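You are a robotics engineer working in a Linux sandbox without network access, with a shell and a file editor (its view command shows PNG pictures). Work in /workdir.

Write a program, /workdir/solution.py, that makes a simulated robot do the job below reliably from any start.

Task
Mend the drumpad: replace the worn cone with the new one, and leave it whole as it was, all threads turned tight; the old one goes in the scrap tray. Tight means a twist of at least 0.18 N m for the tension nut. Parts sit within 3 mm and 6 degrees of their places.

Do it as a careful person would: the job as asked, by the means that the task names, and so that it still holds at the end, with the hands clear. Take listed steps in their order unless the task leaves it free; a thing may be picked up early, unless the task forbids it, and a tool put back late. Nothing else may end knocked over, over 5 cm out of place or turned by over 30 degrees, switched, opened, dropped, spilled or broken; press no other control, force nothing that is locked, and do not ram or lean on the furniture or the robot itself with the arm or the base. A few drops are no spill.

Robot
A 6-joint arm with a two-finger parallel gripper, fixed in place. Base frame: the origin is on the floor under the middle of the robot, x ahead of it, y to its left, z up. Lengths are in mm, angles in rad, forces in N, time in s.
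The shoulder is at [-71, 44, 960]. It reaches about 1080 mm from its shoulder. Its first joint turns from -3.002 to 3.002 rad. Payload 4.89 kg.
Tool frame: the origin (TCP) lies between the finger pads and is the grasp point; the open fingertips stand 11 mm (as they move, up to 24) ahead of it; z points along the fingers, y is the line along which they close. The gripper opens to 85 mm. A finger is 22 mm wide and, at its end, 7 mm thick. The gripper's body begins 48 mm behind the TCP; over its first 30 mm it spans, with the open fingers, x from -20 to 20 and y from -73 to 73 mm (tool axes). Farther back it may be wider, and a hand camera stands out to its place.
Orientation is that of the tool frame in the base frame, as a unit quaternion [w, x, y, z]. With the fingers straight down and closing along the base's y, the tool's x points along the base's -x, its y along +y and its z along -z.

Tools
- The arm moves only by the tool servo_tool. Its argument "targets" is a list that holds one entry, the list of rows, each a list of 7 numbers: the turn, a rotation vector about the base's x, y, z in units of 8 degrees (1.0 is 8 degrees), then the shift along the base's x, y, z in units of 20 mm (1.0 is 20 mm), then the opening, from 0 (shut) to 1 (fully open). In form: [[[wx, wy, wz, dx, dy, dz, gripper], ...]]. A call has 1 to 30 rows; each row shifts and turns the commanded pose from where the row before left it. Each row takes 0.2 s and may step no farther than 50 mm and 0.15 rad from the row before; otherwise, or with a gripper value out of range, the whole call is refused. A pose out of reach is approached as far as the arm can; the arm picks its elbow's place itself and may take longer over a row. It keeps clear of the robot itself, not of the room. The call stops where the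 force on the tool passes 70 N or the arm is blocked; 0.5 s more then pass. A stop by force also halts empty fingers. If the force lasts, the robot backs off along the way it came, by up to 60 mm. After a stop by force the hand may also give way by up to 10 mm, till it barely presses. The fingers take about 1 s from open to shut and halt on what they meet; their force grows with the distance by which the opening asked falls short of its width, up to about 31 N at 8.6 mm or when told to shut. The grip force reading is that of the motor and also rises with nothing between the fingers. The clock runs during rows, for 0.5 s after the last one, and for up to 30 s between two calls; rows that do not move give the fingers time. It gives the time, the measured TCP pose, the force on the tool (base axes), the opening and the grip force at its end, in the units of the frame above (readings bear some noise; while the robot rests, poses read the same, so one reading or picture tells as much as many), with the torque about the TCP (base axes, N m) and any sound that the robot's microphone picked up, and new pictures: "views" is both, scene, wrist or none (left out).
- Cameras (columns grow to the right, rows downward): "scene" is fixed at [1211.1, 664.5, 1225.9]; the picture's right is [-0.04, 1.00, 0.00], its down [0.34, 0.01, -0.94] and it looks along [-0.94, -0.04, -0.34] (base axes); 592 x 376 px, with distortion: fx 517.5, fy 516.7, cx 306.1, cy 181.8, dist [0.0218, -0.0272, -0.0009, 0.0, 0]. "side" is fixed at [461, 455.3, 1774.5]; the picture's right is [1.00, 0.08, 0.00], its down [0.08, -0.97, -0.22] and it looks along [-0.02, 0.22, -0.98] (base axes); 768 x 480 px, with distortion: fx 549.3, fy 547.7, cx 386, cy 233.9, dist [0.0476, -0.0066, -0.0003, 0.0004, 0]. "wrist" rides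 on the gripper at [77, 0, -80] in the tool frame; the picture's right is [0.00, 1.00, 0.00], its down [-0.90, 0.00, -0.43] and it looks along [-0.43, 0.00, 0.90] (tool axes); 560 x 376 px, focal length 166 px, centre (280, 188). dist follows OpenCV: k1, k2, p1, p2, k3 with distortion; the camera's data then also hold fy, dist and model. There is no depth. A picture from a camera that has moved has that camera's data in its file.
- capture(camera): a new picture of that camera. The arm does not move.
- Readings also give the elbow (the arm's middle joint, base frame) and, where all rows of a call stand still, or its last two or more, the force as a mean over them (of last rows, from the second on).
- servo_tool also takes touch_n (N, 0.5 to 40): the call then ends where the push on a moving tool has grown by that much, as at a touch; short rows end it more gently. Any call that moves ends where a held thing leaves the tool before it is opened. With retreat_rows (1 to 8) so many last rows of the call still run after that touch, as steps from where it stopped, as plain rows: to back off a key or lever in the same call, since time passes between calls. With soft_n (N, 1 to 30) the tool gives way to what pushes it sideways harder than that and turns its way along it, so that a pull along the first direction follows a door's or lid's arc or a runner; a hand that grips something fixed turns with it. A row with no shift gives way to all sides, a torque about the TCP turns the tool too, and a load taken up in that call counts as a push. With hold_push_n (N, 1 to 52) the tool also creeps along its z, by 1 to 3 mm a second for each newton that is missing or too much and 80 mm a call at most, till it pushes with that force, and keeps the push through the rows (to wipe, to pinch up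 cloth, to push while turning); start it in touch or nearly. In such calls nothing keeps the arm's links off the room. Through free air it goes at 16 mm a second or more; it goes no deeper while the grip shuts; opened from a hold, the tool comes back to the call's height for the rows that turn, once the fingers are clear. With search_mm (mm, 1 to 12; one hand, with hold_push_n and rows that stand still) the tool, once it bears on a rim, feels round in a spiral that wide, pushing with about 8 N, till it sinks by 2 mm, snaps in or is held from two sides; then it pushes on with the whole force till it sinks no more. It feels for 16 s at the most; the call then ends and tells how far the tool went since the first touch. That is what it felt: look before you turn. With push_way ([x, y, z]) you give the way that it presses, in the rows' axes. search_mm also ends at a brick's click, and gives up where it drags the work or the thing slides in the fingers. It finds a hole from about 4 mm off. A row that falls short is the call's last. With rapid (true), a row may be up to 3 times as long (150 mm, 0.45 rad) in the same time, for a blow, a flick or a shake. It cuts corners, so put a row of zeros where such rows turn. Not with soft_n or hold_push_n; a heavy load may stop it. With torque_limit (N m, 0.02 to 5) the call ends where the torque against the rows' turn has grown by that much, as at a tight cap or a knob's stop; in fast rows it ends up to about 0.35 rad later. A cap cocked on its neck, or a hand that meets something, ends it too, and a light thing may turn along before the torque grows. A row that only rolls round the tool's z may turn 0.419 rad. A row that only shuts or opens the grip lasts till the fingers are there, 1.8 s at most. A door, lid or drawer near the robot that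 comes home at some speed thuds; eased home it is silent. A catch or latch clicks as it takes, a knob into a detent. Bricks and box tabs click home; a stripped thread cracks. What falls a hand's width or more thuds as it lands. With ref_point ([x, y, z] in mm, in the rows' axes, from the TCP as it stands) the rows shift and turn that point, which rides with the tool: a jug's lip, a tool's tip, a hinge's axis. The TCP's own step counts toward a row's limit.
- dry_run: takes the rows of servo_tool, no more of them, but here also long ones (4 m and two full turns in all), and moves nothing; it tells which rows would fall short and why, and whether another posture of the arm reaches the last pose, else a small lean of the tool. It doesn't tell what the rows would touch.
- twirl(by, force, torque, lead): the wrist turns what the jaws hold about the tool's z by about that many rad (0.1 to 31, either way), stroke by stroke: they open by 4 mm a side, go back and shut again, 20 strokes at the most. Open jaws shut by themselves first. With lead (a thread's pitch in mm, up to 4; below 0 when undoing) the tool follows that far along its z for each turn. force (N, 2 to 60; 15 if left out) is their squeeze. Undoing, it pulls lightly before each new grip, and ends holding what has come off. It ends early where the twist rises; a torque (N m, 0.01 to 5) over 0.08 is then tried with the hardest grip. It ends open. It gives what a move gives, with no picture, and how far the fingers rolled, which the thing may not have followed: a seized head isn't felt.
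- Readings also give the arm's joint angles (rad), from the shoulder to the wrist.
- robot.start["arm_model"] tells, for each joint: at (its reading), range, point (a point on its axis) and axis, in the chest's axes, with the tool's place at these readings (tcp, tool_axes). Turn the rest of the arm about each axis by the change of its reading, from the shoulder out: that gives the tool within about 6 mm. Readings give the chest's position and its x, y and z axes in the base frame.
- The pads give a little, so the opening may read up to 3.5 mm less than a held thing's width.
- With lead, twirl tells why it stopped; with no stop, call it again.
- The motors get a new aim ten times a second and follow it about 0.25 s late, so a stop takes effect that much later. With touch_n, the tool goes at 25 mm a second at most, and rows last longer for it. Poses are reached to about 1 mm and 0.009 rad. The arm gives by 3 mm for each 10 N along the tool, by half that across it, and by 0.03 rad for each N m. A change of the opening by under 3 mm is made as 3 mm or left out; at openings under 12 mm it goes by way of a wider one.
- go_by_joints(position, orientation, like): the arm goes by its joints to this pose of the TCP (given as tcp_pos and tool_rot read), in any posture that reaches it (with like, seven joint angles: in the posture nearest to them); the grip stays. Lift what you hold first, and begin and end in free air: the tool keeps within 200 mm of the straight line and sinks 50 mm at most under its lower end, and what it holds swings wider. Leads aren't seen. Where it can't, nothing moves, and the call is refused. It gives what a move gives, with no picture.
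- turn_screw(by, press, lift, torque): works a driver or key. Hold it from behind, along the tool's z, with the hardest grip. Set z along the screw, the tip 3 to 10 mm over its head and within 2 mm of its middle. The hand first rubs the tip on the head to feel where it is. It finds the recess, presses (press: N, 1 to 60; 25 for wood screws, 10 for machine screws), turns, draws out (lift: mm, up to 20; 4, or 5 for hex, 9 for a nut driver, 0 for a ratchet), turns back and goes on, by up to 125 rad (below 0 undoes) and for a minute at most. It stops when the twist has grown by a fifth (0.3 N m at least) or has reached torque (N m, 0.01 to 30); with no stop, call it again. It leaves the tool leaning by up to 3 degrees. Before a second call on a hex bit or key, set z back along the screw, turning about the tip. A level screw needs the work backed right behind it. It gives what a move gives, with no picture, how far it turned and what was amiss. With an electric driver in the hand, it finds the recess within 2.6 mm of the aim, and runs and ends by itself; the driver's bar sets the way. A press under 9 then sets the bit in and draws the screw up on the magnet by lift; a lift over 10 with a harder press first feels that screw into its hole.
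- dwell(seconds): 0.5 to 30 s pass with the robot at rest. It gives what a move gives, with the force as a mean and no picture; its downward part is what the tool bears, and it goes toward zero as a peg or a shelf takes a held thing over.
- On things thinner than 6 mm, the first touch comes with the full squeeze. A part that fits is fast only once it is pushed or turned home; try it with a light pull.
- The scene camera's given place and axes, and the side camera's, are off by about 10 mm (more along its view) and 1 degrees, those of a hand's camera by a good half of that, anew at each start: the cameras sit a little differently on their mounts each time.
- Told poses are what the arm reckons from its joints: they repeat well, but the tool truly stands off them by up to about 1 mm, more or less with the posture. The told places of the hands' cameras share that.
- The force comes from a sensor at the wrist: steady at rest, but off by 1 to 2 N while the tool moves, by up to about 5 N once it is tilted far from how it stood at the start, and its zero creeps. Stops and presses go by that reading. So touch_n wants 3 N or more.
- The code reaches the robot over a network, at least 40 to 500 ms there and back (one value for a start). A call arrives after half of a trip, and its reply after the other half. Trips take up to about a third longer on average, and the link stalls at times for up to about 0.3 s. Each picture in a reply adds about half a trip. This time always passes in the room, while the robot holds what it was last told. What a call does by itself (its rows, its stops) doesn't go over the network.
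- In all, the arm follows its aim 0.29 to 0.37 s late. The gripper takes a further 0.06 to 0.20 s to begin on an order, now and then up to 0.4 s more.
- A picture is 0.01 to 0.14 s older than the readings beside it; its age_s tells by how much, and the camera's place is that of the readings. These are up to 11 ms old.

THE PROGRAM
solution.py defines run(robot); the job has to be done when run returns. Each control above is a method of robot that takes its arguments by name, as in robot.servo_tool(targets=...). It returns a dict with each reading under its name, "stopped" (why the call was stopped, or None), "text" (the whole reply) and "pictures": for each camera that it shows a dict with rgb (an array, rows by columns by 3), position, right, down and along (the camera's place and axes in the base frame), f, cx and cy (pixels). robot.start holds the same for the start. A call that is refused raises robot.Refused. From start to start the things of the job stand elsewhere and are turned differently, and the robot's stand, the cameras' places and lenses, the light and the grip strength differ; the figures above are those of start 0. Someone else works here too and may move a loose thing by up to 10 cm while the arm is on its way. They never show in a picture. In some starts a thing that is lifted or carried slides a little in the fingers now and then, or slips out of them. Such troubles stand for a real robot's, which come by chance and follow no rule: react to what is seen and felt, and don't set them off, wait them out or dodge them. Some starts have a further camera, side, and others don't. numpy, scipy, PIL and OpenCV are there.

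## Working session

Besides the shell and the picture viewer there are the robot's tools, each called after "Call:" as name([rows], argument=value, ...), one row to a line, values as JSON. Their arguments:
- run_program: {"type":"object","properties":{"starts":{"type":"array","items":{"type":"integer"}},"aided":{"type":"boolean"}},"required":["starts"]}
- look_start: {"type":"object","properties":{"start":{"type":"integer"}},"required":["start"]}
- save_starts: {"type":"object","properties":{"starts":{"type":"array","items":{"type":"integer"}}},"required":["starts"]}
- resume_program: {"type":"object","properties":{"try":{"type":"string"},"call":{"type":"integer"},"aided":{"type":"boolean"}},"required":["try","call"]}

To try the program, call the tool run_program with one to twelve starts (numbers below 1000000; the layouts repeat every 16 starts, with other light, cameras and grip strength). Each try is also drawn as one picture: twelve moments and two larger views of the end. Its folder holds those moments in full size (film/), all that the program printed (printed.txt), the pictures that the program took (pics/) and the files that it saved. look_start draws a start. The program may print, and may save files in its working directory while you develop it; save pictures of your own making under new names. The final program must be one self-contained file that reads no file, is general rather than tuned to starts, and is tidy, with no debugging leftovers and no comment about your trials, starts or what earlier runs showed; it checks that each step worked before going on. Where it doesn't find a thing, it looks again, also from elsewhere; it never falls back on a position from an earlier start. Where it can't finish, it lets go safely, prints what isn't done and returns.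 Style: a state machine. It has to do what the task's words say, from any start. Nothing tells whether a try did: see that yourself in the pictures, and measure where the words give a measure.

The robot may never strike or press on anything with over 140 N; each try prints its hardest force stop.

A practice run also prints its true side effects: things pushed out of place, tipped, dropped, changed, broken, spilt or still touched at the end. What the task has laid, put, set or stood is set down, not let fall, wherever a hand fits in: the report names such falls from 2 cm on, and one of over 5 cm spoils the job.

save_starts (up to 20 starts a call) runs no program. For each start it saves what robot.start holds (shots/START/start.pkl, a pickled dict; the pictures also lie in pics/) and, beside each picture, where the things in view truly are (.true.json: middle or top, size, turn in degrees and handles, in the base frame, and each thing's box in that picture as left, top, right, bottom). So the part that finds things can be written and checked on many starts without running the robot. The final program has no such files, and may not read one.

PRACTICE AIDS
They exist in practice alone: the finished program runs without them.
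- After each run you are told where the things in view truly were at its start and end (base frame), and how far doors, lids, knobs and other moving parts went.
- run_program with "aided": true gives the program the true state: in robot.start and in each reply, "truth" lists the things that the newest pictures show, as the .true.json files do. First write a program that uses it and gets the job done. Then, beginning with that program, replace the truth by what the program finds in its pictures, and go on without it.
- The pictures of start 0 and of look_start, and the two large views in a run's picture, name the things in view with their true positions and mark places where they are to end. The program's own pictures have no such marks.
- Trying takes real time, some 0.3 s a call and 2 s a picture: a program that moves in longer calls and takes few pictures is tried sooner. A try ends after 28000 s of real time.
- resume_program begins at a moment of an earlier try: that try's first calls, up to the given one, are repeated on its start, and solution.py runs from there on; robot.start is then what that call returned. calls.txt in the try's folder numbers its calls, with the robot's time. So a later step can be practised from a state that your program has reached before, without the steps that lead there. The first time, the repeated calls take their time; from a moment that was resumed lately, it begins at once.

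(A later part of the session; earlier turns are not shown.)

```bash
cd /workdir; cat runs/008_start5/printed.txt | cut -c1-200
```

```text
start t 114.1 p [268.4, 620.4, 896.3] e [0. 0. 0.] [0. 0. 0.] F [-0.1, 0.2, -1.4] T [-0.02, -0.03, -0.01] w 25.2 31.7 q6 -2.904  
over [0. 0. 0.] t 116.2 p [268.3, 620.4, 865.9] e [ 0.2  0.  -0.1] [-4.  5.  1.] F [-0.3, 0.1, -0.5] T [0.0, -0.04, 0.02] w 25.2 32.0 q6 -2.904  
   down t 120.2 p [268.2, 620.8, 850.8] e [0.1 0.4 0. ] [-3.  3.  1.] F [-0.8, 0.0, 0.3] T [-0.04, -0.09, 0.02] w 25.2 31.1 q6 -2.902 stopped in row 17: the force on the tool changed by as much as was
      ([268.0, 620.0, 823.0], -147.0, 0)
over [1. 0. 0.] t 122.8 p [269.1, 620.3, 865.8] e [ 0.  -0.1 -0.2] [-4.  5.  1.] F [-0.7, 0.2, -0.4] T [-0.02, -0.1, 0.0] w 25.2 31.6 q6 -2.904  
   down t 126.9 p [268.3, 620.5, 850.6] e [-0.8  0.1  0. ] [-2.  6. -2.] F [-2.7, 0.1, -0.5] T [-0.05, -0.04, 0.0] w 25.2 31.4 q6 -2.904 stopped in row 17: the force on the tool changed by as much as 
      ([268.0, 620.0, 823.0], -147.0, 0)
over [0.  1.5 0. ] t 133.3 p [268.4, 621.2, 866.1] e [ 0.3 -0.7  0.1] [-3.  3.  1.] F [-0.4, 0.0, -0.4] T [-0.01, -0.06, 0.01] w 25.2 31.6 q6 -2.902  
   down t 135.9 p [268.1, 621.2, 859.5] e [ 0.  -0.7  0. ] [ 5. -7.  1.] F [-0.8, -0.3, 0.2] T [-0.08, -0.06, 0.02] w 25.2 31.6 q6 -2.901 stopped in row 10: the force on the tool changed by as much as
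      ([268.0, 621.0, 832.0], -147.0, 0)
over [-2.  0.  0.] t 140.1 p [266.3, 620.4, 865.9] e [ 0.2  0.  -0.1] [-3.  3.  1.] F [-0.7, 0.0, -0.6] T [0.01, -0.11, 0.0] w 25.2 31.3 q6 -2.901  
   down t 142.4 p [266.1, 620.7, 860.7] e [0.  0.3 0. ] [-3.  3.  1.] F [-0.3, 0.8, -0.2] T [-0.06, -0.07, 0.01] w 25.2 31.7 q6 -2.901 stopped in row 9: the force on the tool changed by as much as was
      ([266.0, 620.0, 834.0], -147.0, 0)
over [ 0.  -2.5  0. ] t 147.5 p [268.2, 618.2, 865.2] e [ 0.1  0.3 -0.8] [-3.  3.  1.] F [-0.2, 0.3, -0.7] T [-0.04, -0.02, 0.01] w 25.2 32.2 q6 -2.906  
   down t 150.0 p [268.1, 618.3, 860.8] e [0.  0.4 0. ] [-3.  3.  1.] F [0.0, 0.1, -0.2] T [0.02, -0.04, 0.02] w 25.2 31.6 q6 -2.906 stopped in row 9: the force on the tool changed by as much as was a
      ([268.0, 618.0, 834.0], -147.0, 0)
over [3. 0. 0.] t 152.6 p [271.0, 620.5, 866.2] e [-0.1  0.1  0.2] [ 2. -6.  1.] F [-0.6, 0.0, -0.5] T [0.01, -0.09, 0.02] w 25.2 31.2 q6 -2.906  
   down t 154.8 p [271.3, 620.8, 860.7] e [0.2 0.4 0. ] [ 2. -4.  1.] F [-0.8, 0.2, 0.4] T [-0.01, -0.13, 0.01] w 25.2 31.7 q6 -2.906 stopped in row 8: the force on the tool changed by as much as was 
      ([271.0, 621.0, 834.0], -147.0, 0)
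over [2.5 2.5 0. ] t 160.9 p [269.8, 622.6, 863.8] e [-0.8 -0.3 -0.2] [ 2. -4.  0.] F [-0.5, 0.5, -0.9] T [-0.05, -0.07, 0.0] w 25.2 31.8 q6 -2.902  
RESYNC [ -2.3  -2.5 -13.8] t the tool's z of: [5.934, 0.0]
the tool went since the first touch: [-1.9, -2.4, -10.3]
chest position: [0.0, -0.1, 960.1]
chest axes: [[1.0, 0.0, 0.0], [0.0, 1.0, 0.0], [0.0, 0.0, 1.0]]
stopped in row 5: it sank and bears again, or is held from two sides; the commanded pose is now the measured one
search t 166.2 p [268.3, 620.4, 850.2] e [0. 0. 0.] [0. 0. 0.] F [0.0, 0.2, 1.2] T [0.05, -0.01, 0.02] w 25.2 31.7 q6 -2.902 stopped in row 5: it sank and bears again, or is held from two sides;  
: [[1.0, 0.0, 0.0], [0.0, 1.0, 0.0], [0.0, 0.0, 1.0]]
stopped in row 5: it sank and bears again, or is held from two sides; the commanded pose is now the measured one
      ([268.0, 620.0, 823.0], -148.0, 0)
   down t 173.0 p [267.8, 620.5, 850.3] e [-0.3  0.1  0. ] [-6. -2.  0.] F [-0.6, 0.2, 0.5] T [-0.12, -0.07, 0.01] w 25.2 31.5 q6 -2.901 stopped in row 17: the force on the tool changed by as much as 
push t 173.9 p [267.8, 620.5, 850.3] e [-0.3  0.1  1. ] [-6. -2.  0.] F [-0.7, 0.3, 2.9] T [-0.13, -0.05, -0.01] w 25.2 32.4 q6 -2.901  
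turned t 178.5 p [268.0, 620.5, 849.2] e [-0.1  0.1 -0.1] [ 1. -2.  2.] F [0.3, 0.5, -0.1] T [-0.07, -0.03, 0.04] w 25.2 31.6 q6 2.896  
([268.0, 620.0, 823.0], -120.0, 0)
open t 179.9 p [268.0, 620.6, 849.2] e [-0.1  0.2 -0.1] [ 1. -2.  3.] F [-0.2, 0.5, -0.1] T [-0.04, -0.03, 0.01] w 38.0 0.1 q6 2.896  
back t 183.6 p [267.9, 621.0, 849.5] e [-0.2  0.6  0.2] [-3.  3.  1.] F [-0.4, 0.6, 0.2] T [-0.07, -0.05, 0.01] w 38.0 0.1 q6 -2.899  
shut t 185.2 p [268.2, 620.6, 849.5] e [0.1 0.2 0.2] [-5.  2. -1.] F [1.3, -0.9, 0.1] T [-0.1, -0.05, 0.01] w 25.2 31.7 q6 -2.899  
push t 186.1 p [268.2, 620.6, 849.5] e [0.1 0.2 1.2] [-5.  2.  1.] F [0.5, -0.3, 2.4] T [-0.11, 0.0, 0.01] w 25.2 32.6 q6 -2.899  
turned t 189.8 p [268.0, 620.7, 848.7] e [-0.1  0.3  0.4] [-4. -1.  0.] F [0.2, 0.5, 0.2] T [-0.04, -0.07, 0.04] w 25.2 32.3 q6 2.901  
([268.0, 620.0, 822.0], -92.0, 0)
open t 191.3 p [268.0, 620.7, 848.7] e [-0.1  0.3  0.4] [-4. -1.  2.] F [-0.4, 0.1, 0.0] T [0.01, -0.05, 0.01] w 38.0 0.0 q6 2.899  
back t 195.0 p [267.8, 620.8, 848.6] e [-0.3  0.4  0.3] [-4.  5.  5.] F [0.1, 0.5, 0.1] T [-0.06, 0.02, 0.01] w 38.0 0.1 q6 -2.904  
shut t 196.3 p [268.1, 620.5, 848.7] e [0.  0.1 0.4] [-4.  5.  3.] F [1.2, -1.0, 0.8] T [-0.07, -0.08, 0.01] w 25.2 32.3 q6 -2.902  
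push t 197.3 p [268.1, 620.5, 848.7] e [0.  0.1 1.4] [-4.  5.  3.] F [0.1, 0.0, 2.9] T [-0.13, -0.08, 0.02] w 25.2 31.3 q6 -2.902  
turned t 201.4 p [267.9, 620.5, 847.8] e [-0.2  0.1  0.5] [-3.  0.  1.] F [0.5, 0.7, 0.0] T [-0.08, 0.01, 0.03] w 25.2 31.1 q6 2.904  
([268.0, 620.0, 821.0], -64.0, 0)
open t 202.7 p [267.9, 620.5, 847.9] e [-0.2  0.1  0.6] [-3.  0.  1.] F [-0.1, 0.8, -0.2] T [-0.1, -0.01, 0.03] w 38.0 0.1 q6 2.902  
back t 206.4 p [267.8, 620.6, 846.9] e [-0.3  0.2 -0.4] [-3.  3. -1.] F [-0.6, 0.7, -0.3] T [-0.09, -0.09, 0.0] w 38.3 0.0 q6 -2.897  
shut t 207.9 p [268.0, 620.3, 847.0] e [-0.1 -0.1 -0.3] [-3.  3. -3.] F [0.6, -0.5, 0.0] T [-0.09, -0.11, 0.01] w 25.5 31.7 q6 -2.896  
push t 208.9 p [268.1, 620.3, 847.0] e [ 0.  -0.1  0.7] [-3.  3. -3.] F [-0.3, 0.0, 2.2] T [-0.12, -0.1, -0.01] w 25.5 31.2 q6 -2.896  
turned t 213.8 p [267.8, 620.4, 846.3] e [-0.3  0.   0. ] [-6.  1. -5.] F [-1.4, -2.5, 0.5] T [-0.19, -0.16, 0.04] w 25.5 31.5 q6 2.904  
([268.0, 620.0, 820.0], -36.0, 0)
open t 215.2 p [267.8, 620.4, 846.3] e [-0.3  0.   0. ] [-4.  2.  2.] F [-0.8, 0.9, -0.2] T [-0.12, -0.12, 0.01] w 38.3 0.1 q6 2.896  
back t 219.0 p [267.7, 620.9, 846.6] e [-0.4  0.5  0.3] [-3.  1.  5.] F [-0.8, 0.5, -0.2] T [-0.07, -0.12, 0.02] w 38.3 0.0 q6 -2.901  
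shut t 220.5 p [268.1, 620.5, 846.7] e [0.  0.1 0.4] [-4.  0.  3.] F [0.9, -1.1, -0.2] T [-0.14, -0.14, 0.03] w 25.5 31.7 q6 -2.901  
push t 221.4 p [268.1, 620.5, 846.7] e [0.  0.1 1.4] [-4.  0.  3.] F [-0.3, 0.0, 2.0] T [-0.14, -0.16, 0.02] w 25.5 32.2 q6 -2.901  
turned t 225.2 p [268.1, 620.6, 845.5] e [0.  0.2 0.2] [ 2.  1. -3.] F [0.2, 0.7, -0.6] T [-0.08, -0.06, 0.03] w 25.5 31.6 q6 2.906  
([268.0, 620.0, 819.0], -9.0, 0)
open t 226.6 p [268.1, 620.6, 845.5] e [0.  0.2 0.2] [ 2.  1. -3.] F [-0.4, 0.7, -0.7] T [-0.09, -0.06, 0.02] w 38.3 0.0 q6 2.906  
back t 230.4 p [267.7, 620.6, 845.6] e [-0.4  0.2  0.3] [4. 2. 3.] F [-0.2, 0.5, 0.1] T [-0.07, -0.04, 0.01] w 38.3 0.0 q6 -2.908  
shut t 232.0 p [268.1, 620.4, 845.7] e [0.  0.  0.4] [4. 2. 3.] F [1.4, -0.7, 0.3] T [-0.14, -0.07, 0.04] w 25.5 31.8 q6 -2.908  
push t 232.9 p [268.1, 620.4, 845.7] e [0.  0.  1.4] [4. 2. 3.] F [0.0, 0.0, 2.5] T [-0.14, -0.1, 0.04] w 25.5 32.5 q6 -2.908  
turned t 236.7 p [268.1, 620.5, 844.8] e [0.  0.1 0.5] [ 0.  3. -1.] F [-0.1, 0.7, -0.1] T [-0.08, -0.11, 0.05] w 25.5 32.0 q6 2.906  
([268.0, 620.0, 818.0], 19.0, 0)
open t 238.1 p [268.0, 620.5, 844.8] e [-0.1  0.1  0.5] [ 2.  1. -1.] F [-0.6, 0.9, -0.3] T [-0.12, -0.1, 0.03] w 38.3 0.0 q6 2.906  
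back t 241.8 p [267.8, 620.5, 844.7] e [-0.3  0.1  0.4] [-4. -2.  5.] F [-0.5, 0.9, -0.5] T [-0.12, -0.09, 0.01] w 38.9 0.1 q6 -2.904  
shut t 243.2 p [268.0, 620.4, 844.8] e [-0.1  0.   0.5] [-4. -2.  3.] F [0.1, 0.5, 0.0] T [-0.15, -0.11, 0.02] w 26.1 31.9 q6 -2.904  
push t 244.1 p [268.0, 620.4, 844.8] e [-0.1  0.   1.5] [-4. -2.  3.] F [-0.7, 0.6, 2.3] T [-0.15, -0.12, 0.04] w 26.1 32.2 q6 -2.904  
turned t 246.7 p [268.0, 620.4, 843.9] e [-0.1  0.   0.6] [-1.  2.  0.] F [0.5, 1.4, -0.3] T [-0.11, -0.17, -0.04] w 25.2 31.8 q6 0.171 stopped in row 10: the torque grew by the amount asked; the comm
([268.0, 620.0, 817.0], -146.0, 0)
clock: 246.7
tcp_pos: [268.0, 620.4, 843.9]
tool_rot: [-0.001, -0.421, 0.907, 0.0]
wrist_force: [0.5, 1.4, -0.3]
wrist_torque: [-0.11, -0.17, -0.04]
width: 25.2
finger_force: 31.8
joint angles: [1.04, 0.562, 0.0, 1.648, 2.206, 1.571, 0.171]
elbow: [167.9, 199.1, 1320.1]
joints allow a turn about the tool's z of: [2.793, -3.142]
chest position: [0.0, -0.1, 960.1]
chest axes: [[1.0, 0.0, 0.0], [0.0, 1.0, 0.0], [0.0, 0.0, 1.0]]
stopped in row 10: the torque grew by the amount asked; the commanded pose is now the measured one
creep t 247.7 p [268.0, 620.4, 843.8] e [-0.1  0.   0.5] [-3.  1.  9.] F [0.3, -0.1, 0.9] T [-0.12, 0.09, 0.03] w 25.2 32.2 q6 0.204  
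creep t 248.6 p [268.0, 620.4, 843.8] e [-0.1  0.   0.5] [-3.  1.  6.] F [0.1, -0.3, 1.4] T [-0.15, 0.04, 0.09] w 24.9 31.8 q6 0.246  
creep t 249.6 p [268.0, 620.4, 843.8] e [-0.1  0.   0.5] [-4.  0.  9.] F [-0.4, -0.1, 0.6] T [0.07, 0.14, 0.08] w 24.9 31.8 q6 0.284  
creep t 250.5 p [268.0, 620.4, 843.7] e [-0.1  0.   0.4] [-3.  1. 10.] F [-0.4, 1.6, -0.2] T [-0.25, -0.29, 0.14] w 24.9 31.3 q6 0.323  
creep t 251.4 p [268.0, 620.4, 843.7] e [-0.1  0.   0.4] [-3.  1.  5.] F [-0.1, 1.7, -0.1] T [-0.29, -0.24, 0.17] w 24.9 31.3 q6 0.367  
creep t 252.4 p [268.0, 620.4, 843.7] e [-0.1  0.   0.4] [-3.  1. 12.] F [-0.1, 1.2, 0.4] T [0.05, 0.0, 0.25] w 25.2 31.9 q6 0.4  
creep t 254.2 p [268.0, 620.4, 843.7] e [-0.1  0.   0.4] [-3.  3.  6.] F [-0.3, 1.0, -0.2] T [0.12, -0.04, 0.21] w 25.2 31.6 q6 0.445  
creep t 255.1 p [268.0, 620.5, 843.7] e [-0.1  0.1  0.4] [-3.  3. 15.] F [0.1, 1.3, -0.8] T [-0.11, -0.12, 0.33] w 25.2 31.9 q6 0.476  
creep t 256.0 p [268.0, 620.5, 843.7] e [-0.1  0.1  0.4] [-3.  5. 15.] F [0.3, 0.9, -0.2] T [-0.14, -0.1, 0.36] w 25.2 31.8 q6 0.517  
creep t 257.0 p [268.0, 620.5, 843.8] e [-0.1  0.1  0.5] [-3.  5. 15.] F [-0.1, 0.3, -0.1] T [-0.09, -0.07, 0.41] w 25.2 31.6 q6 0.555  
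creep t 257.9 p [268.0, 620.5, 843.8] e [-0.1  0.1  0.5] [-3.  5. 19.] F [-0.8, 0.7, -0.1] T [-0.12, -0.14, 0.45] w 25.2 32.1 q6 0.593  
creep t 258.9 p [268.0, 620.5, 843.8] e [-0.1  0.1  0.5] [-1.  4. 18.] F [-0.7, 0.7, -0.3] T [-0.08, -0.14, 0.43] w 25.2 32.0 q6 0.634  
creep t 259.8 p [268.1, 620.5, 843.8] e [0.  0.1 0.5] [-1.  6. 21.] F [-0.7, -0.3, -0.2] T [-0.06, -0.11, 0.42] w 25.2 31.6 q6 0.67  
creep t 260.7 p [268.2, 620.5, 843.8] e [0.1 0.1 0.5] [-1.  6. 16.] F [0.4, 0.5, -0.3] T [-0.16, -0.06, 0.48] w 25.5 31.8 q6 0.714  
creep t 261.7 p [268.2, 620.5, 843.8] e [0.1 0.1 0.5] [-1.  6. 18.] F [0.4, 0.2, -0.3] T [0.1, -0.04, 0.41] w 25.5 31.5 q6 0.752  
creep t 262.6 p [268.2, 620.5, 843.8] e [0.1 0.1 0.5] [-1.  6. 13.] F [-0.1, -0.1, -0.4] T [-0.04, -0.07, 0.42] w 25.5 31.4 q6 0.796  
creep t 263.6 p [268.3, 620.5, 843.8] e [0.2 0.1 0.5] [-0.  4. 19.] F [-0.3, 0.4, 0.2] T [-0.29, -0.11, 0.31] w 25.5 32.2 q6 0.833  
creep t 264.5 p [268.2, 620.5, 843.8] e [0.1 0.1 0.5] [-0.  4. 19.] F [-0.5, 1.2, 0.3] T [-0.05, -0.14, 0.35] w 26.1 32.0 q6 0.873  
creep t 265.5 p [268.2, 620.5, 843.8] e [0.1 0.1 0.5] [-0.  6. 13.] F [-0.5, 0.6, 0.1] T [-0.14, -0.13, 0.33] w 26.1 31.9 q6 0.916  
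creep t 266.4 p [268.2, 620.4, 843.8] e [0.1 0.  0.5] [-2.  6. 13.] F [-0.9, 0.2, 0.0] T [-0.09, -0.1, 0.29] w 26.1 31.3 q6 0.956  
creep t 267.4 p [268.2, 620.4, 843.8] e [0.1 0.  0.5] [-2.  6. 15.] F [-0.5, 0.6, -0.4] T [-0.09, -0.09, 0.26] w 25.5 31.4 q6 0.995  
creep t 268.3 p [268.1, 620.4, 843.8] e [0.  0.  0.5] [-2.  8. 15.] F [-0.2, 0.4, -0.4] T [-0.02, -0.06, 0.23] w 25.5 31.8 q6 1.035  
creep t 269.2 p [268.1, 620.4, 843.8] e [0.  0.  0.5] [-2.  8. 11.] F [-0.7, 0.0, -0.4] T [-0.03, -0.08, 0.19] w 25.5 31.8 q6 1.079  
creep t 270.2 p [268.1, 620.4, 843.8] e [0.  0.  0.5] [-2.  6.  9.] F [-0.2, 0.4, -0.2] T [-0.07, -0.07, 0.21] w 25.2 31.4 q6 1.122  
creep t 271.1 p [268.1, 620.4, 843.9] e [0.  0.  0.6] [-2.  6. 11.] F [-0.7, -0.2, -0.1] T [0.03, -0.12, 0.27] w 25.2 31.8 q6 1.161  
([268.0, 620.0, 817.0], -173.0, 0)
open t 273.5 p [268.1, 620.4, 843.8] e [0.  0.  0.5] [-2.  6.  7.] F [-0.5, 1.1, -0.2] T [-0.15, -0.07, 0.04] w 38.0 0.1 q6 1.162  
([268.0, 620.0, 817.0], -173.0, 0)
shut t 275.1 p [268.0, 620.5, 843.8] e [-0.1  0.1  0.5] [-2.  6.  7.] F [-1.0, 0.6, 1.4] T [-0.46, -0.05, -0.02] w 25.2 31.6 q6 1.162  
creep t 276.0 p [268.0, 620.5, 843.8] e [-0.1  0.1  0.5] [-2.  6. 17.] F [-0.3, 0.9, 0.0] T [-0.13, -0.06, 0.31] w 25.2 31.8 q6 1.175  
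creep t 277.0 p [267.9, 620.5, 843.8] e [-0.2  0.1  0.5] [-1.  6. 17.] F [-0.6, 0.6, -0.6] T [0.06, -0.14, 0.31] w 25.2 31.4 q6 1.194  
creep t 277.9 p [267.9, 620.5, 843.8] e [-0.2  0.1  0.5] [-1.  6. 17.] F [-0.2, 0.1, -0.4] T [-0.03, -0.05, 0.42] w 25.2 31.5 q6 1.213  
creep t 278.8 p [267.8, 620.5, 843.8] e [-0.3  0.1  0.5] [-1.  6. 16.] F [-0.7, 0.6, -0.3] T [-0.11, -0.13, 0.46] w 25.2 31.6 q6 1.232  
creep t 279.8 p [267.7, 620.5, 843.8] e [-0.4  0.1  0.5] [-1.  6. 18.] F [-1.0, 0.0, -0.3] T [0.08, -0.21, 0.39] w 25.2 31.6 q6 1.25  
creep t 280.7 p [267.6, 620.5, 843.8] e [-0.5  0.1  0.5] [ 1.  6. 14.] F [-1.3, -0.1, 0.9] T [-0.1, -0.14, 0.47] w 25.2 31.6 q6 1.276  
undo t 281.7 p [267.7, 620.5, 843.7] e [-0.4  0.1  0.4] [-1.  6. -6.] F [-0.3, 0.9, -0.3] T [-0.12, -0.09, -0.13] w 25.2 31.6 q6 1.267  
undo t 282.6 p [267.7, 620.5, 843.7] e [-0.4  0.1  0.4] [-1.  6. -5.] F [-0.4, 0.9, -0.4] T [-0.05, -0.09, -0.19] w 25.2 31.9 q6 1.236  
undo t 283.5 p [267.7, 620.5, 843.7] e [-0.4  0.1  0.4] [-2.  6. -7.] F [-0.6, 0.3, -0.3] T [0.04, -0.13, -0.22] w 25.2 31.5 q6 1.206  
undo t 284.5 p [267.7, 620.5, 843.7] e [-0.4  0.1  0.4] [-2.  6. -9.] F [-0.6, 1.3, 0.1] T [-0.26, -0.09, -0.27] w 25.2 31.7 q6 1.178  
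undo t 285.4 p [267.7, 620.5, 843.7] e [-0.4  0.1  0.4] [ -2.   6. -11.] F [-1.1, -0.5, 0.1] T [0.12, -0.14, -0.33] w 25.2 31.6 q6 1.15  
undo t 286.4 p [267.7, 620.5, 843.7] e [-0.4  0.1  0.4] [ -2.   6. -11.] F [-0.5, 0.9, -0.3] T [-0.13, -0.09, -0.42] w 25.2 31.6 q6 1.122  
undo t 288.2 p [267.7, 620.5, 843.7] e [-0.4  0.1  0.4] [-2.  6. -7.] F [-1.0, -0.9, 0.0] T [0.19, -0.07, -0.21] w 25.2 32.0 q6 1.087  
undo t 289.1 p [267.7, 620.5, 843.8] e [-0.4  0.1  0.5] [-2.  4. -9.] F [-0.5, 0.8, -0.5] T [0.12, -0.09, -0.29] w 25.2 31.8 q6 1.061  
undo t 290.0 p [267.7, 620.5, 843.8] e [-0.4  0.1  0.5] [-2.  6. -5.] F [-0.5, 0.7, -0.1] T [-0.3, -0.09, -0.33] w 25.2 31.7 q6 1.025  
undo t 291.0 p [267.7, 620.4, 843.8] e [-0.4  0.   0.5] [-2.  4. -5.] F [0.0, 1.6, 0.2] T [-0.16, -0.15, -0.21] w 25.5 31.9 q6 0.995  
undo t 291.9 p [267.7, 620.4, 843.8] e [-0.4  0.   0.5] [-2.  6. -5.] F [-0.9, 0.2, 0.0] T [0.2, -0.05, -0.19] w 25.5 31.6 q6 0.967  
undo t 292.9 p [267.7, 620.4, 843.8] e [-0.4  0.   0.5] [-2.  6. -5.] F [-0.6, 0.2, 0.0] T [0.24, 0.01, -0.19] w 25.5 31.3 q6 0.935  
undo t 293.8 p [267.7, 620.4, 843.9] e [-0.4  0.   0.6] [-2.  4. -5.] F [-0.6, 1.8, 0.2] T [0.02, -0.22, -0.12] w 25.5 31.8 q6 0.906  
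undo t 294.7 p [267.7, 620.4, 843.9] e [-0.4  0.   0.6] [-3.  8. -3.] F [-0.8, 0.8, 0.2] T [0.18, -0.1, -0.12] w 25.5 31.4 q6 0.874  
undo t 295.7 p [267.7, 620.4, 843.9] e [-0.4  0.   0.6] [-3.  6. -3.] F [-0.3, 1.7, -0.4] T [-0.07, -0.2, -0.08] w 25.5 32.2 q6 0.841  
```

```bash
cd /workdir; mkdir -p src; cat > src/a_head.py <<'E'
"""Mends a mesh drumpad: takes it apart, swaps the worn cone for the new one and builds it up again.

Lengths are in mm and angles in rad. Heights of the parts count from the table top.
"""
import cv2
import numpy as np
from scipy import ndimage
from scipy.optimize import least_squares
from scipy.spatial.transform import Rotation

UP = np.array([0.0, 0.0, 1.0])
TAU = 2 * np.pi

E
cat > src/b_geom.py <<'E'

# ---------------------------------------------------------------- geometry

def wrap(angle, period=TAU):
    return (angle + period / 2) % period - period / 2


def unit(angle):
    """The level unit vector (or vectors) of a bearing."""
    return np.stack([np.cos(angle), np.sin(angle)], -1)


def bearing(vector):
    return np.arctan2(vector[..., 1], vector[..., 0])


def length(vector):
    return np.linalg.norm(vector, axis=-1)


def at(xy, z):
    """Points in space from level places and heights."""
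    xy = np.asarray(xy, float)[..., :2]
    return np.concatenate([xy, np.broadcast_to(z, xy.shape[:-1])[..., None]], -1)


def turn(vector):
    return Rotation.from_rotvec(vector).as_matrix()


def turn_between(start, end):
    return Rotation.from_matrix(end @ start.T).as_rotvec()


def attitude(heading, tilt=(0.0, 0.0, 0.0)):
    """Tool axes with the fingers down and the camera toward a heading, then tilted by a rotation vector."""
    return turn(tilt) @ turn(UP * heading) @ np.diag([1.0, -1.0, -1.0])


def leaning(heading, lean):
    """Tool axes with the fingers leaning away from the camera's side, their pads still upright."""
    return attitude(heading, at(unit(heading + np.pi / 2), 0.0) * lean)


def split(axes):
    """The heading and the tilt of tool axes."""
    normal = np.cross(-UP, axes[:, 2])
    tilt = normal * np.arctan2(length(normal), -axes[2, 2]) / max(length(normal), 1e-9)
    return bearing((turn(-tilt) @ axes)[:, 0]), tilt

E
cat > src/c_arm.py <<'E'

# ---------------------------------------------------------------- the arm

class Trouble(Exception):
    """A step did not work."""


class Arm:
    """Moves the tool to absolute poses and keeps track of the pose that the robot aims at."""

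    WRIST_LIMIT = 2.95

    def __init__(self, robot):
        self.robot = robot
        self.read(robot.start)
        self.aim, self.aim_axes = self.place.copy(), self.axes.copy()
        self.opening = min(self.width, 85.0)
        model = robot.start["arm_model"]
        joints = np.array(model["point"]) + robot.start["chest position"]
        across = np.array(model["axis"][1])
        self.base, self.shoulder_z = joints[0, :2], joints[1, 2]
        self.span = length(np.cross(joints[3] - joints[1], across)) + length(np.cross(joints[4] - joints[3], across))
        self.side_step = abs((joints[5] - joints[0]) @ across)
        self.wrist_step = abs((joints[6] - joints[5]) @ model["axis"][5])
        self.hand_length = abs((np.array(model["tcp"]) - model["point"][5]) @ model["axis"][6])

    def read(self, reply):
        w, x, y, z = reply["tool_rot"]
        self.reply = reply
        self.place = np.array(reply["tcp_pos"], float)
        self.axes = Rotation.from_quat([x, y, z, w]).as_matrix()
        self.force = np.array(reply.get("mean force", reply["wrist_force"]), float)
        self.twist = float(np.array(reply["wrist_torque"]) @ -UP)
        self.width = reply["width"]
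        self.squeeze = reply["finger_force"]
        self.wrist = reply["joint angles"][-1]
        self.stopped = reply["stopped"]

    def plane(self, place, axes):
        """The bearing of the arm's plane at a pose, and how much reach is left there."""
        wrist = place - self.hand_length * axes[:, 2]
        offset = wrist[:2] - self.base
        radius = max(length(offset), self.side_step + 1.0)
        swing = bearing(offset) - np.arcsin(self.side_step / radius)
        slope = np.arctan2(axes[:2, 2] @ unit(swing), -axes[2, 2])
        inner = np.array([offset @ unit(swing), wrist[2] - self.shoulder_z]) - self.wrist_step * unit(slope)
        return swing, self.span - length(inner)

    def reach_left(self, place, axes):
        return self.plane(place, axes)[1]

    def homeward(self, xy):
        """The heading at which the last joint stands in the middle of its range."""
        return self.plane(at(xy, self.shoulder_z), attitude(0.0))[0] + np.pi

    def wrist_for(self, place, axes):
        return wrap(self.plane(place, axes)[0] + np.pi - split(axes)[0])

    def row(self, shift=(0.0, 0.0, 0.0), spin=(0.0, 0.0, 0.0)):
        return [*(np.asarray(spin) / np.radians(8.0)), *(np.asarray(shift) / 20.0), self.opening / 85.0]

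    def send(self, rows, **options):
        """Runs rows and says whether all of them ran."""
        views = options.pop("views", None)
        for first in range(0, len(rows), 30):
            part = [[float(value) for value in row] for row in rows[first:first + 30]]
            if views and first + 30 >= len(rows):
                options["views"] = views
            self.read(self.robot.servo_tool(targets=[part], **options))
            for row in np.array(part):
                self.aim = self.aim + row[3:6] * 20.0
                self.aim_axes = turn(row[:3] * np.radians(8.0)) @ self.aim_axes
            if self.stopped or length(self.place - self.aim) > 12 or length(turn_between(self.axes, self.aim_axes)) > 0.1:
                self.aim, self.aim_axes = self.place.copy(), self.axes.copy()
                return False
        return True

    def rows_through(self, poses):
        rows, place, axes = [], self.aim, self.aim_axes
        for next_place, next_axes in poses:
            rows.append(self.row(next_place - place, turn_between(axes, next_axes)))
            place, axes = next_place, next_axes
        return rows

    def line(self, place, axes, step):
        """Poses along a straight line, turning the way that the last joint allows."""
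        heading, tilt = split(self.aim_axes)
        goal_heading, goal_tilt = split(axes)
        swing = wrap(self.plane(place, axes)[0] - self.plane(self.aim, self.aim_axes)[0])
        about = swing - (self.wrist_for(place, axes) - self.wrist)
        sweep = about + wrap(goal_heading - heading - about)
        count = int(np.ceil(max(length(place - self.aim) / step, (abs(sweep) + length(goal_tilt - tilt)) / 0.14, 1) - 1e-6))
        return [(self.aim + (place - self.aim) * t, attitude(heading + sweep * t, tilt + (goal_tilt - tilt) * t))
                for t in np.arange(1, count + 1) / count]

    def trust_reading(self):
        """Pulls the aim toward the measured pose; right only while the tool touches nothing."""
        miss, twist = self.place - self.aim, turn_between(self.aim_axes, self.axes)
        self.aim = self.aim + miss * np.where(np.abs(miss) > 1.2, 0.9, 0.4)
        self.aim_axes = turn(twist * np.where(np.abs(twist) > 0.012, 0.9, 0.3)) @ self.aim_axes

    def move(self, place, axes=None, opening=None, step=35.0, **options):
        """A straight move through free air."""
        axes = self.aim_axes if axes is None else axes
        self.opening = self.opening if opening is None else opening
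        rows = self.rows_through(self.line(np.asarray(place, float), axes, step))
        if not self.send(rows + [self.row()] * ("views" in options), **options):
            raise Trouble("a move ended early: %s" % (self.stopped or "out of reach"))
        self.trust_reading()

    def settle(self, place, axes=None, tolerance=0.5, **options):
        """A move that is repeated until the measured pose agrees."""
        axes = self.aim_axes if axes is None else axes
        for _ in range(4):
            self.move(place, axes, **options)
            if length(self.place[:2] - place[:2]) < tolerance and length(turn_between(self.axes, axes)) < 0.009:
                break

    def feel(self, place, force=4.0, step=1.5):
        """A slow straight move; says whether it ended at a touch."""
        return not self.send(self.rows_through(self.line(np.asarray(place, float), self.aim_axes, step)), touch_n=force)

    def grip(self, opening):
        self.opening = opening
        self.send([self.row()])

    def picture(self):
        return self.robot.capture(camera="wrist")["pictures"]["wrist"]

E
cat > dev/collect.py <<'E'
import pickle
def run(robot):
    a=Arm(robot)
    h=[t for t in robot.start['truth'] if t['name']=='mesh head'][0]; c=np.array(h['centre'][:2]); yaw=np.radians(h['yaw'])
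    out=[]
    def shot(tag,p,R,**k):
        print(tag,np.round(p),round(a.reach_left(p,R)),round(a.wrist_for(p,R),2))
        a.move(p,R,views='wrist',**k); print('   ',a.reply['clock'],a.place,a.wrist)
        out.append((tag,a.reply['pictures']['wrist'],a.place,a.axes,a.reply['truth']))
    a.move(at(a.place,max(1080,a.place[2])))
    out_dir=unit(bearing(c-a.base))
    p=a.base+out_dir*450
    shot('standoff',at(p,1100),leaning(a.homeward(p),0.25))
    hw=a.homeward(c)
    p=c-out_dir*90
    shot('over',at(p,1040),leaning(hw,0.0))
    for d,z in ((1.5,930),(0,900),(-1.5,930),(-0.7,870)):
        shot('cal',at(c-25*unit(hw+d),z),attitude(hw+d))
    front=yaw-np.pi/2
    p=c+unit(front)*70
    shot('wide',at(p,1000),attitude(front))
    pickle.dump(out,open('views.pkl','wb'))
E
cat src/a_head.py src/b_geom.py src/c_arm.py dev/collect.py > solution.py
```

```text
(no output)
```

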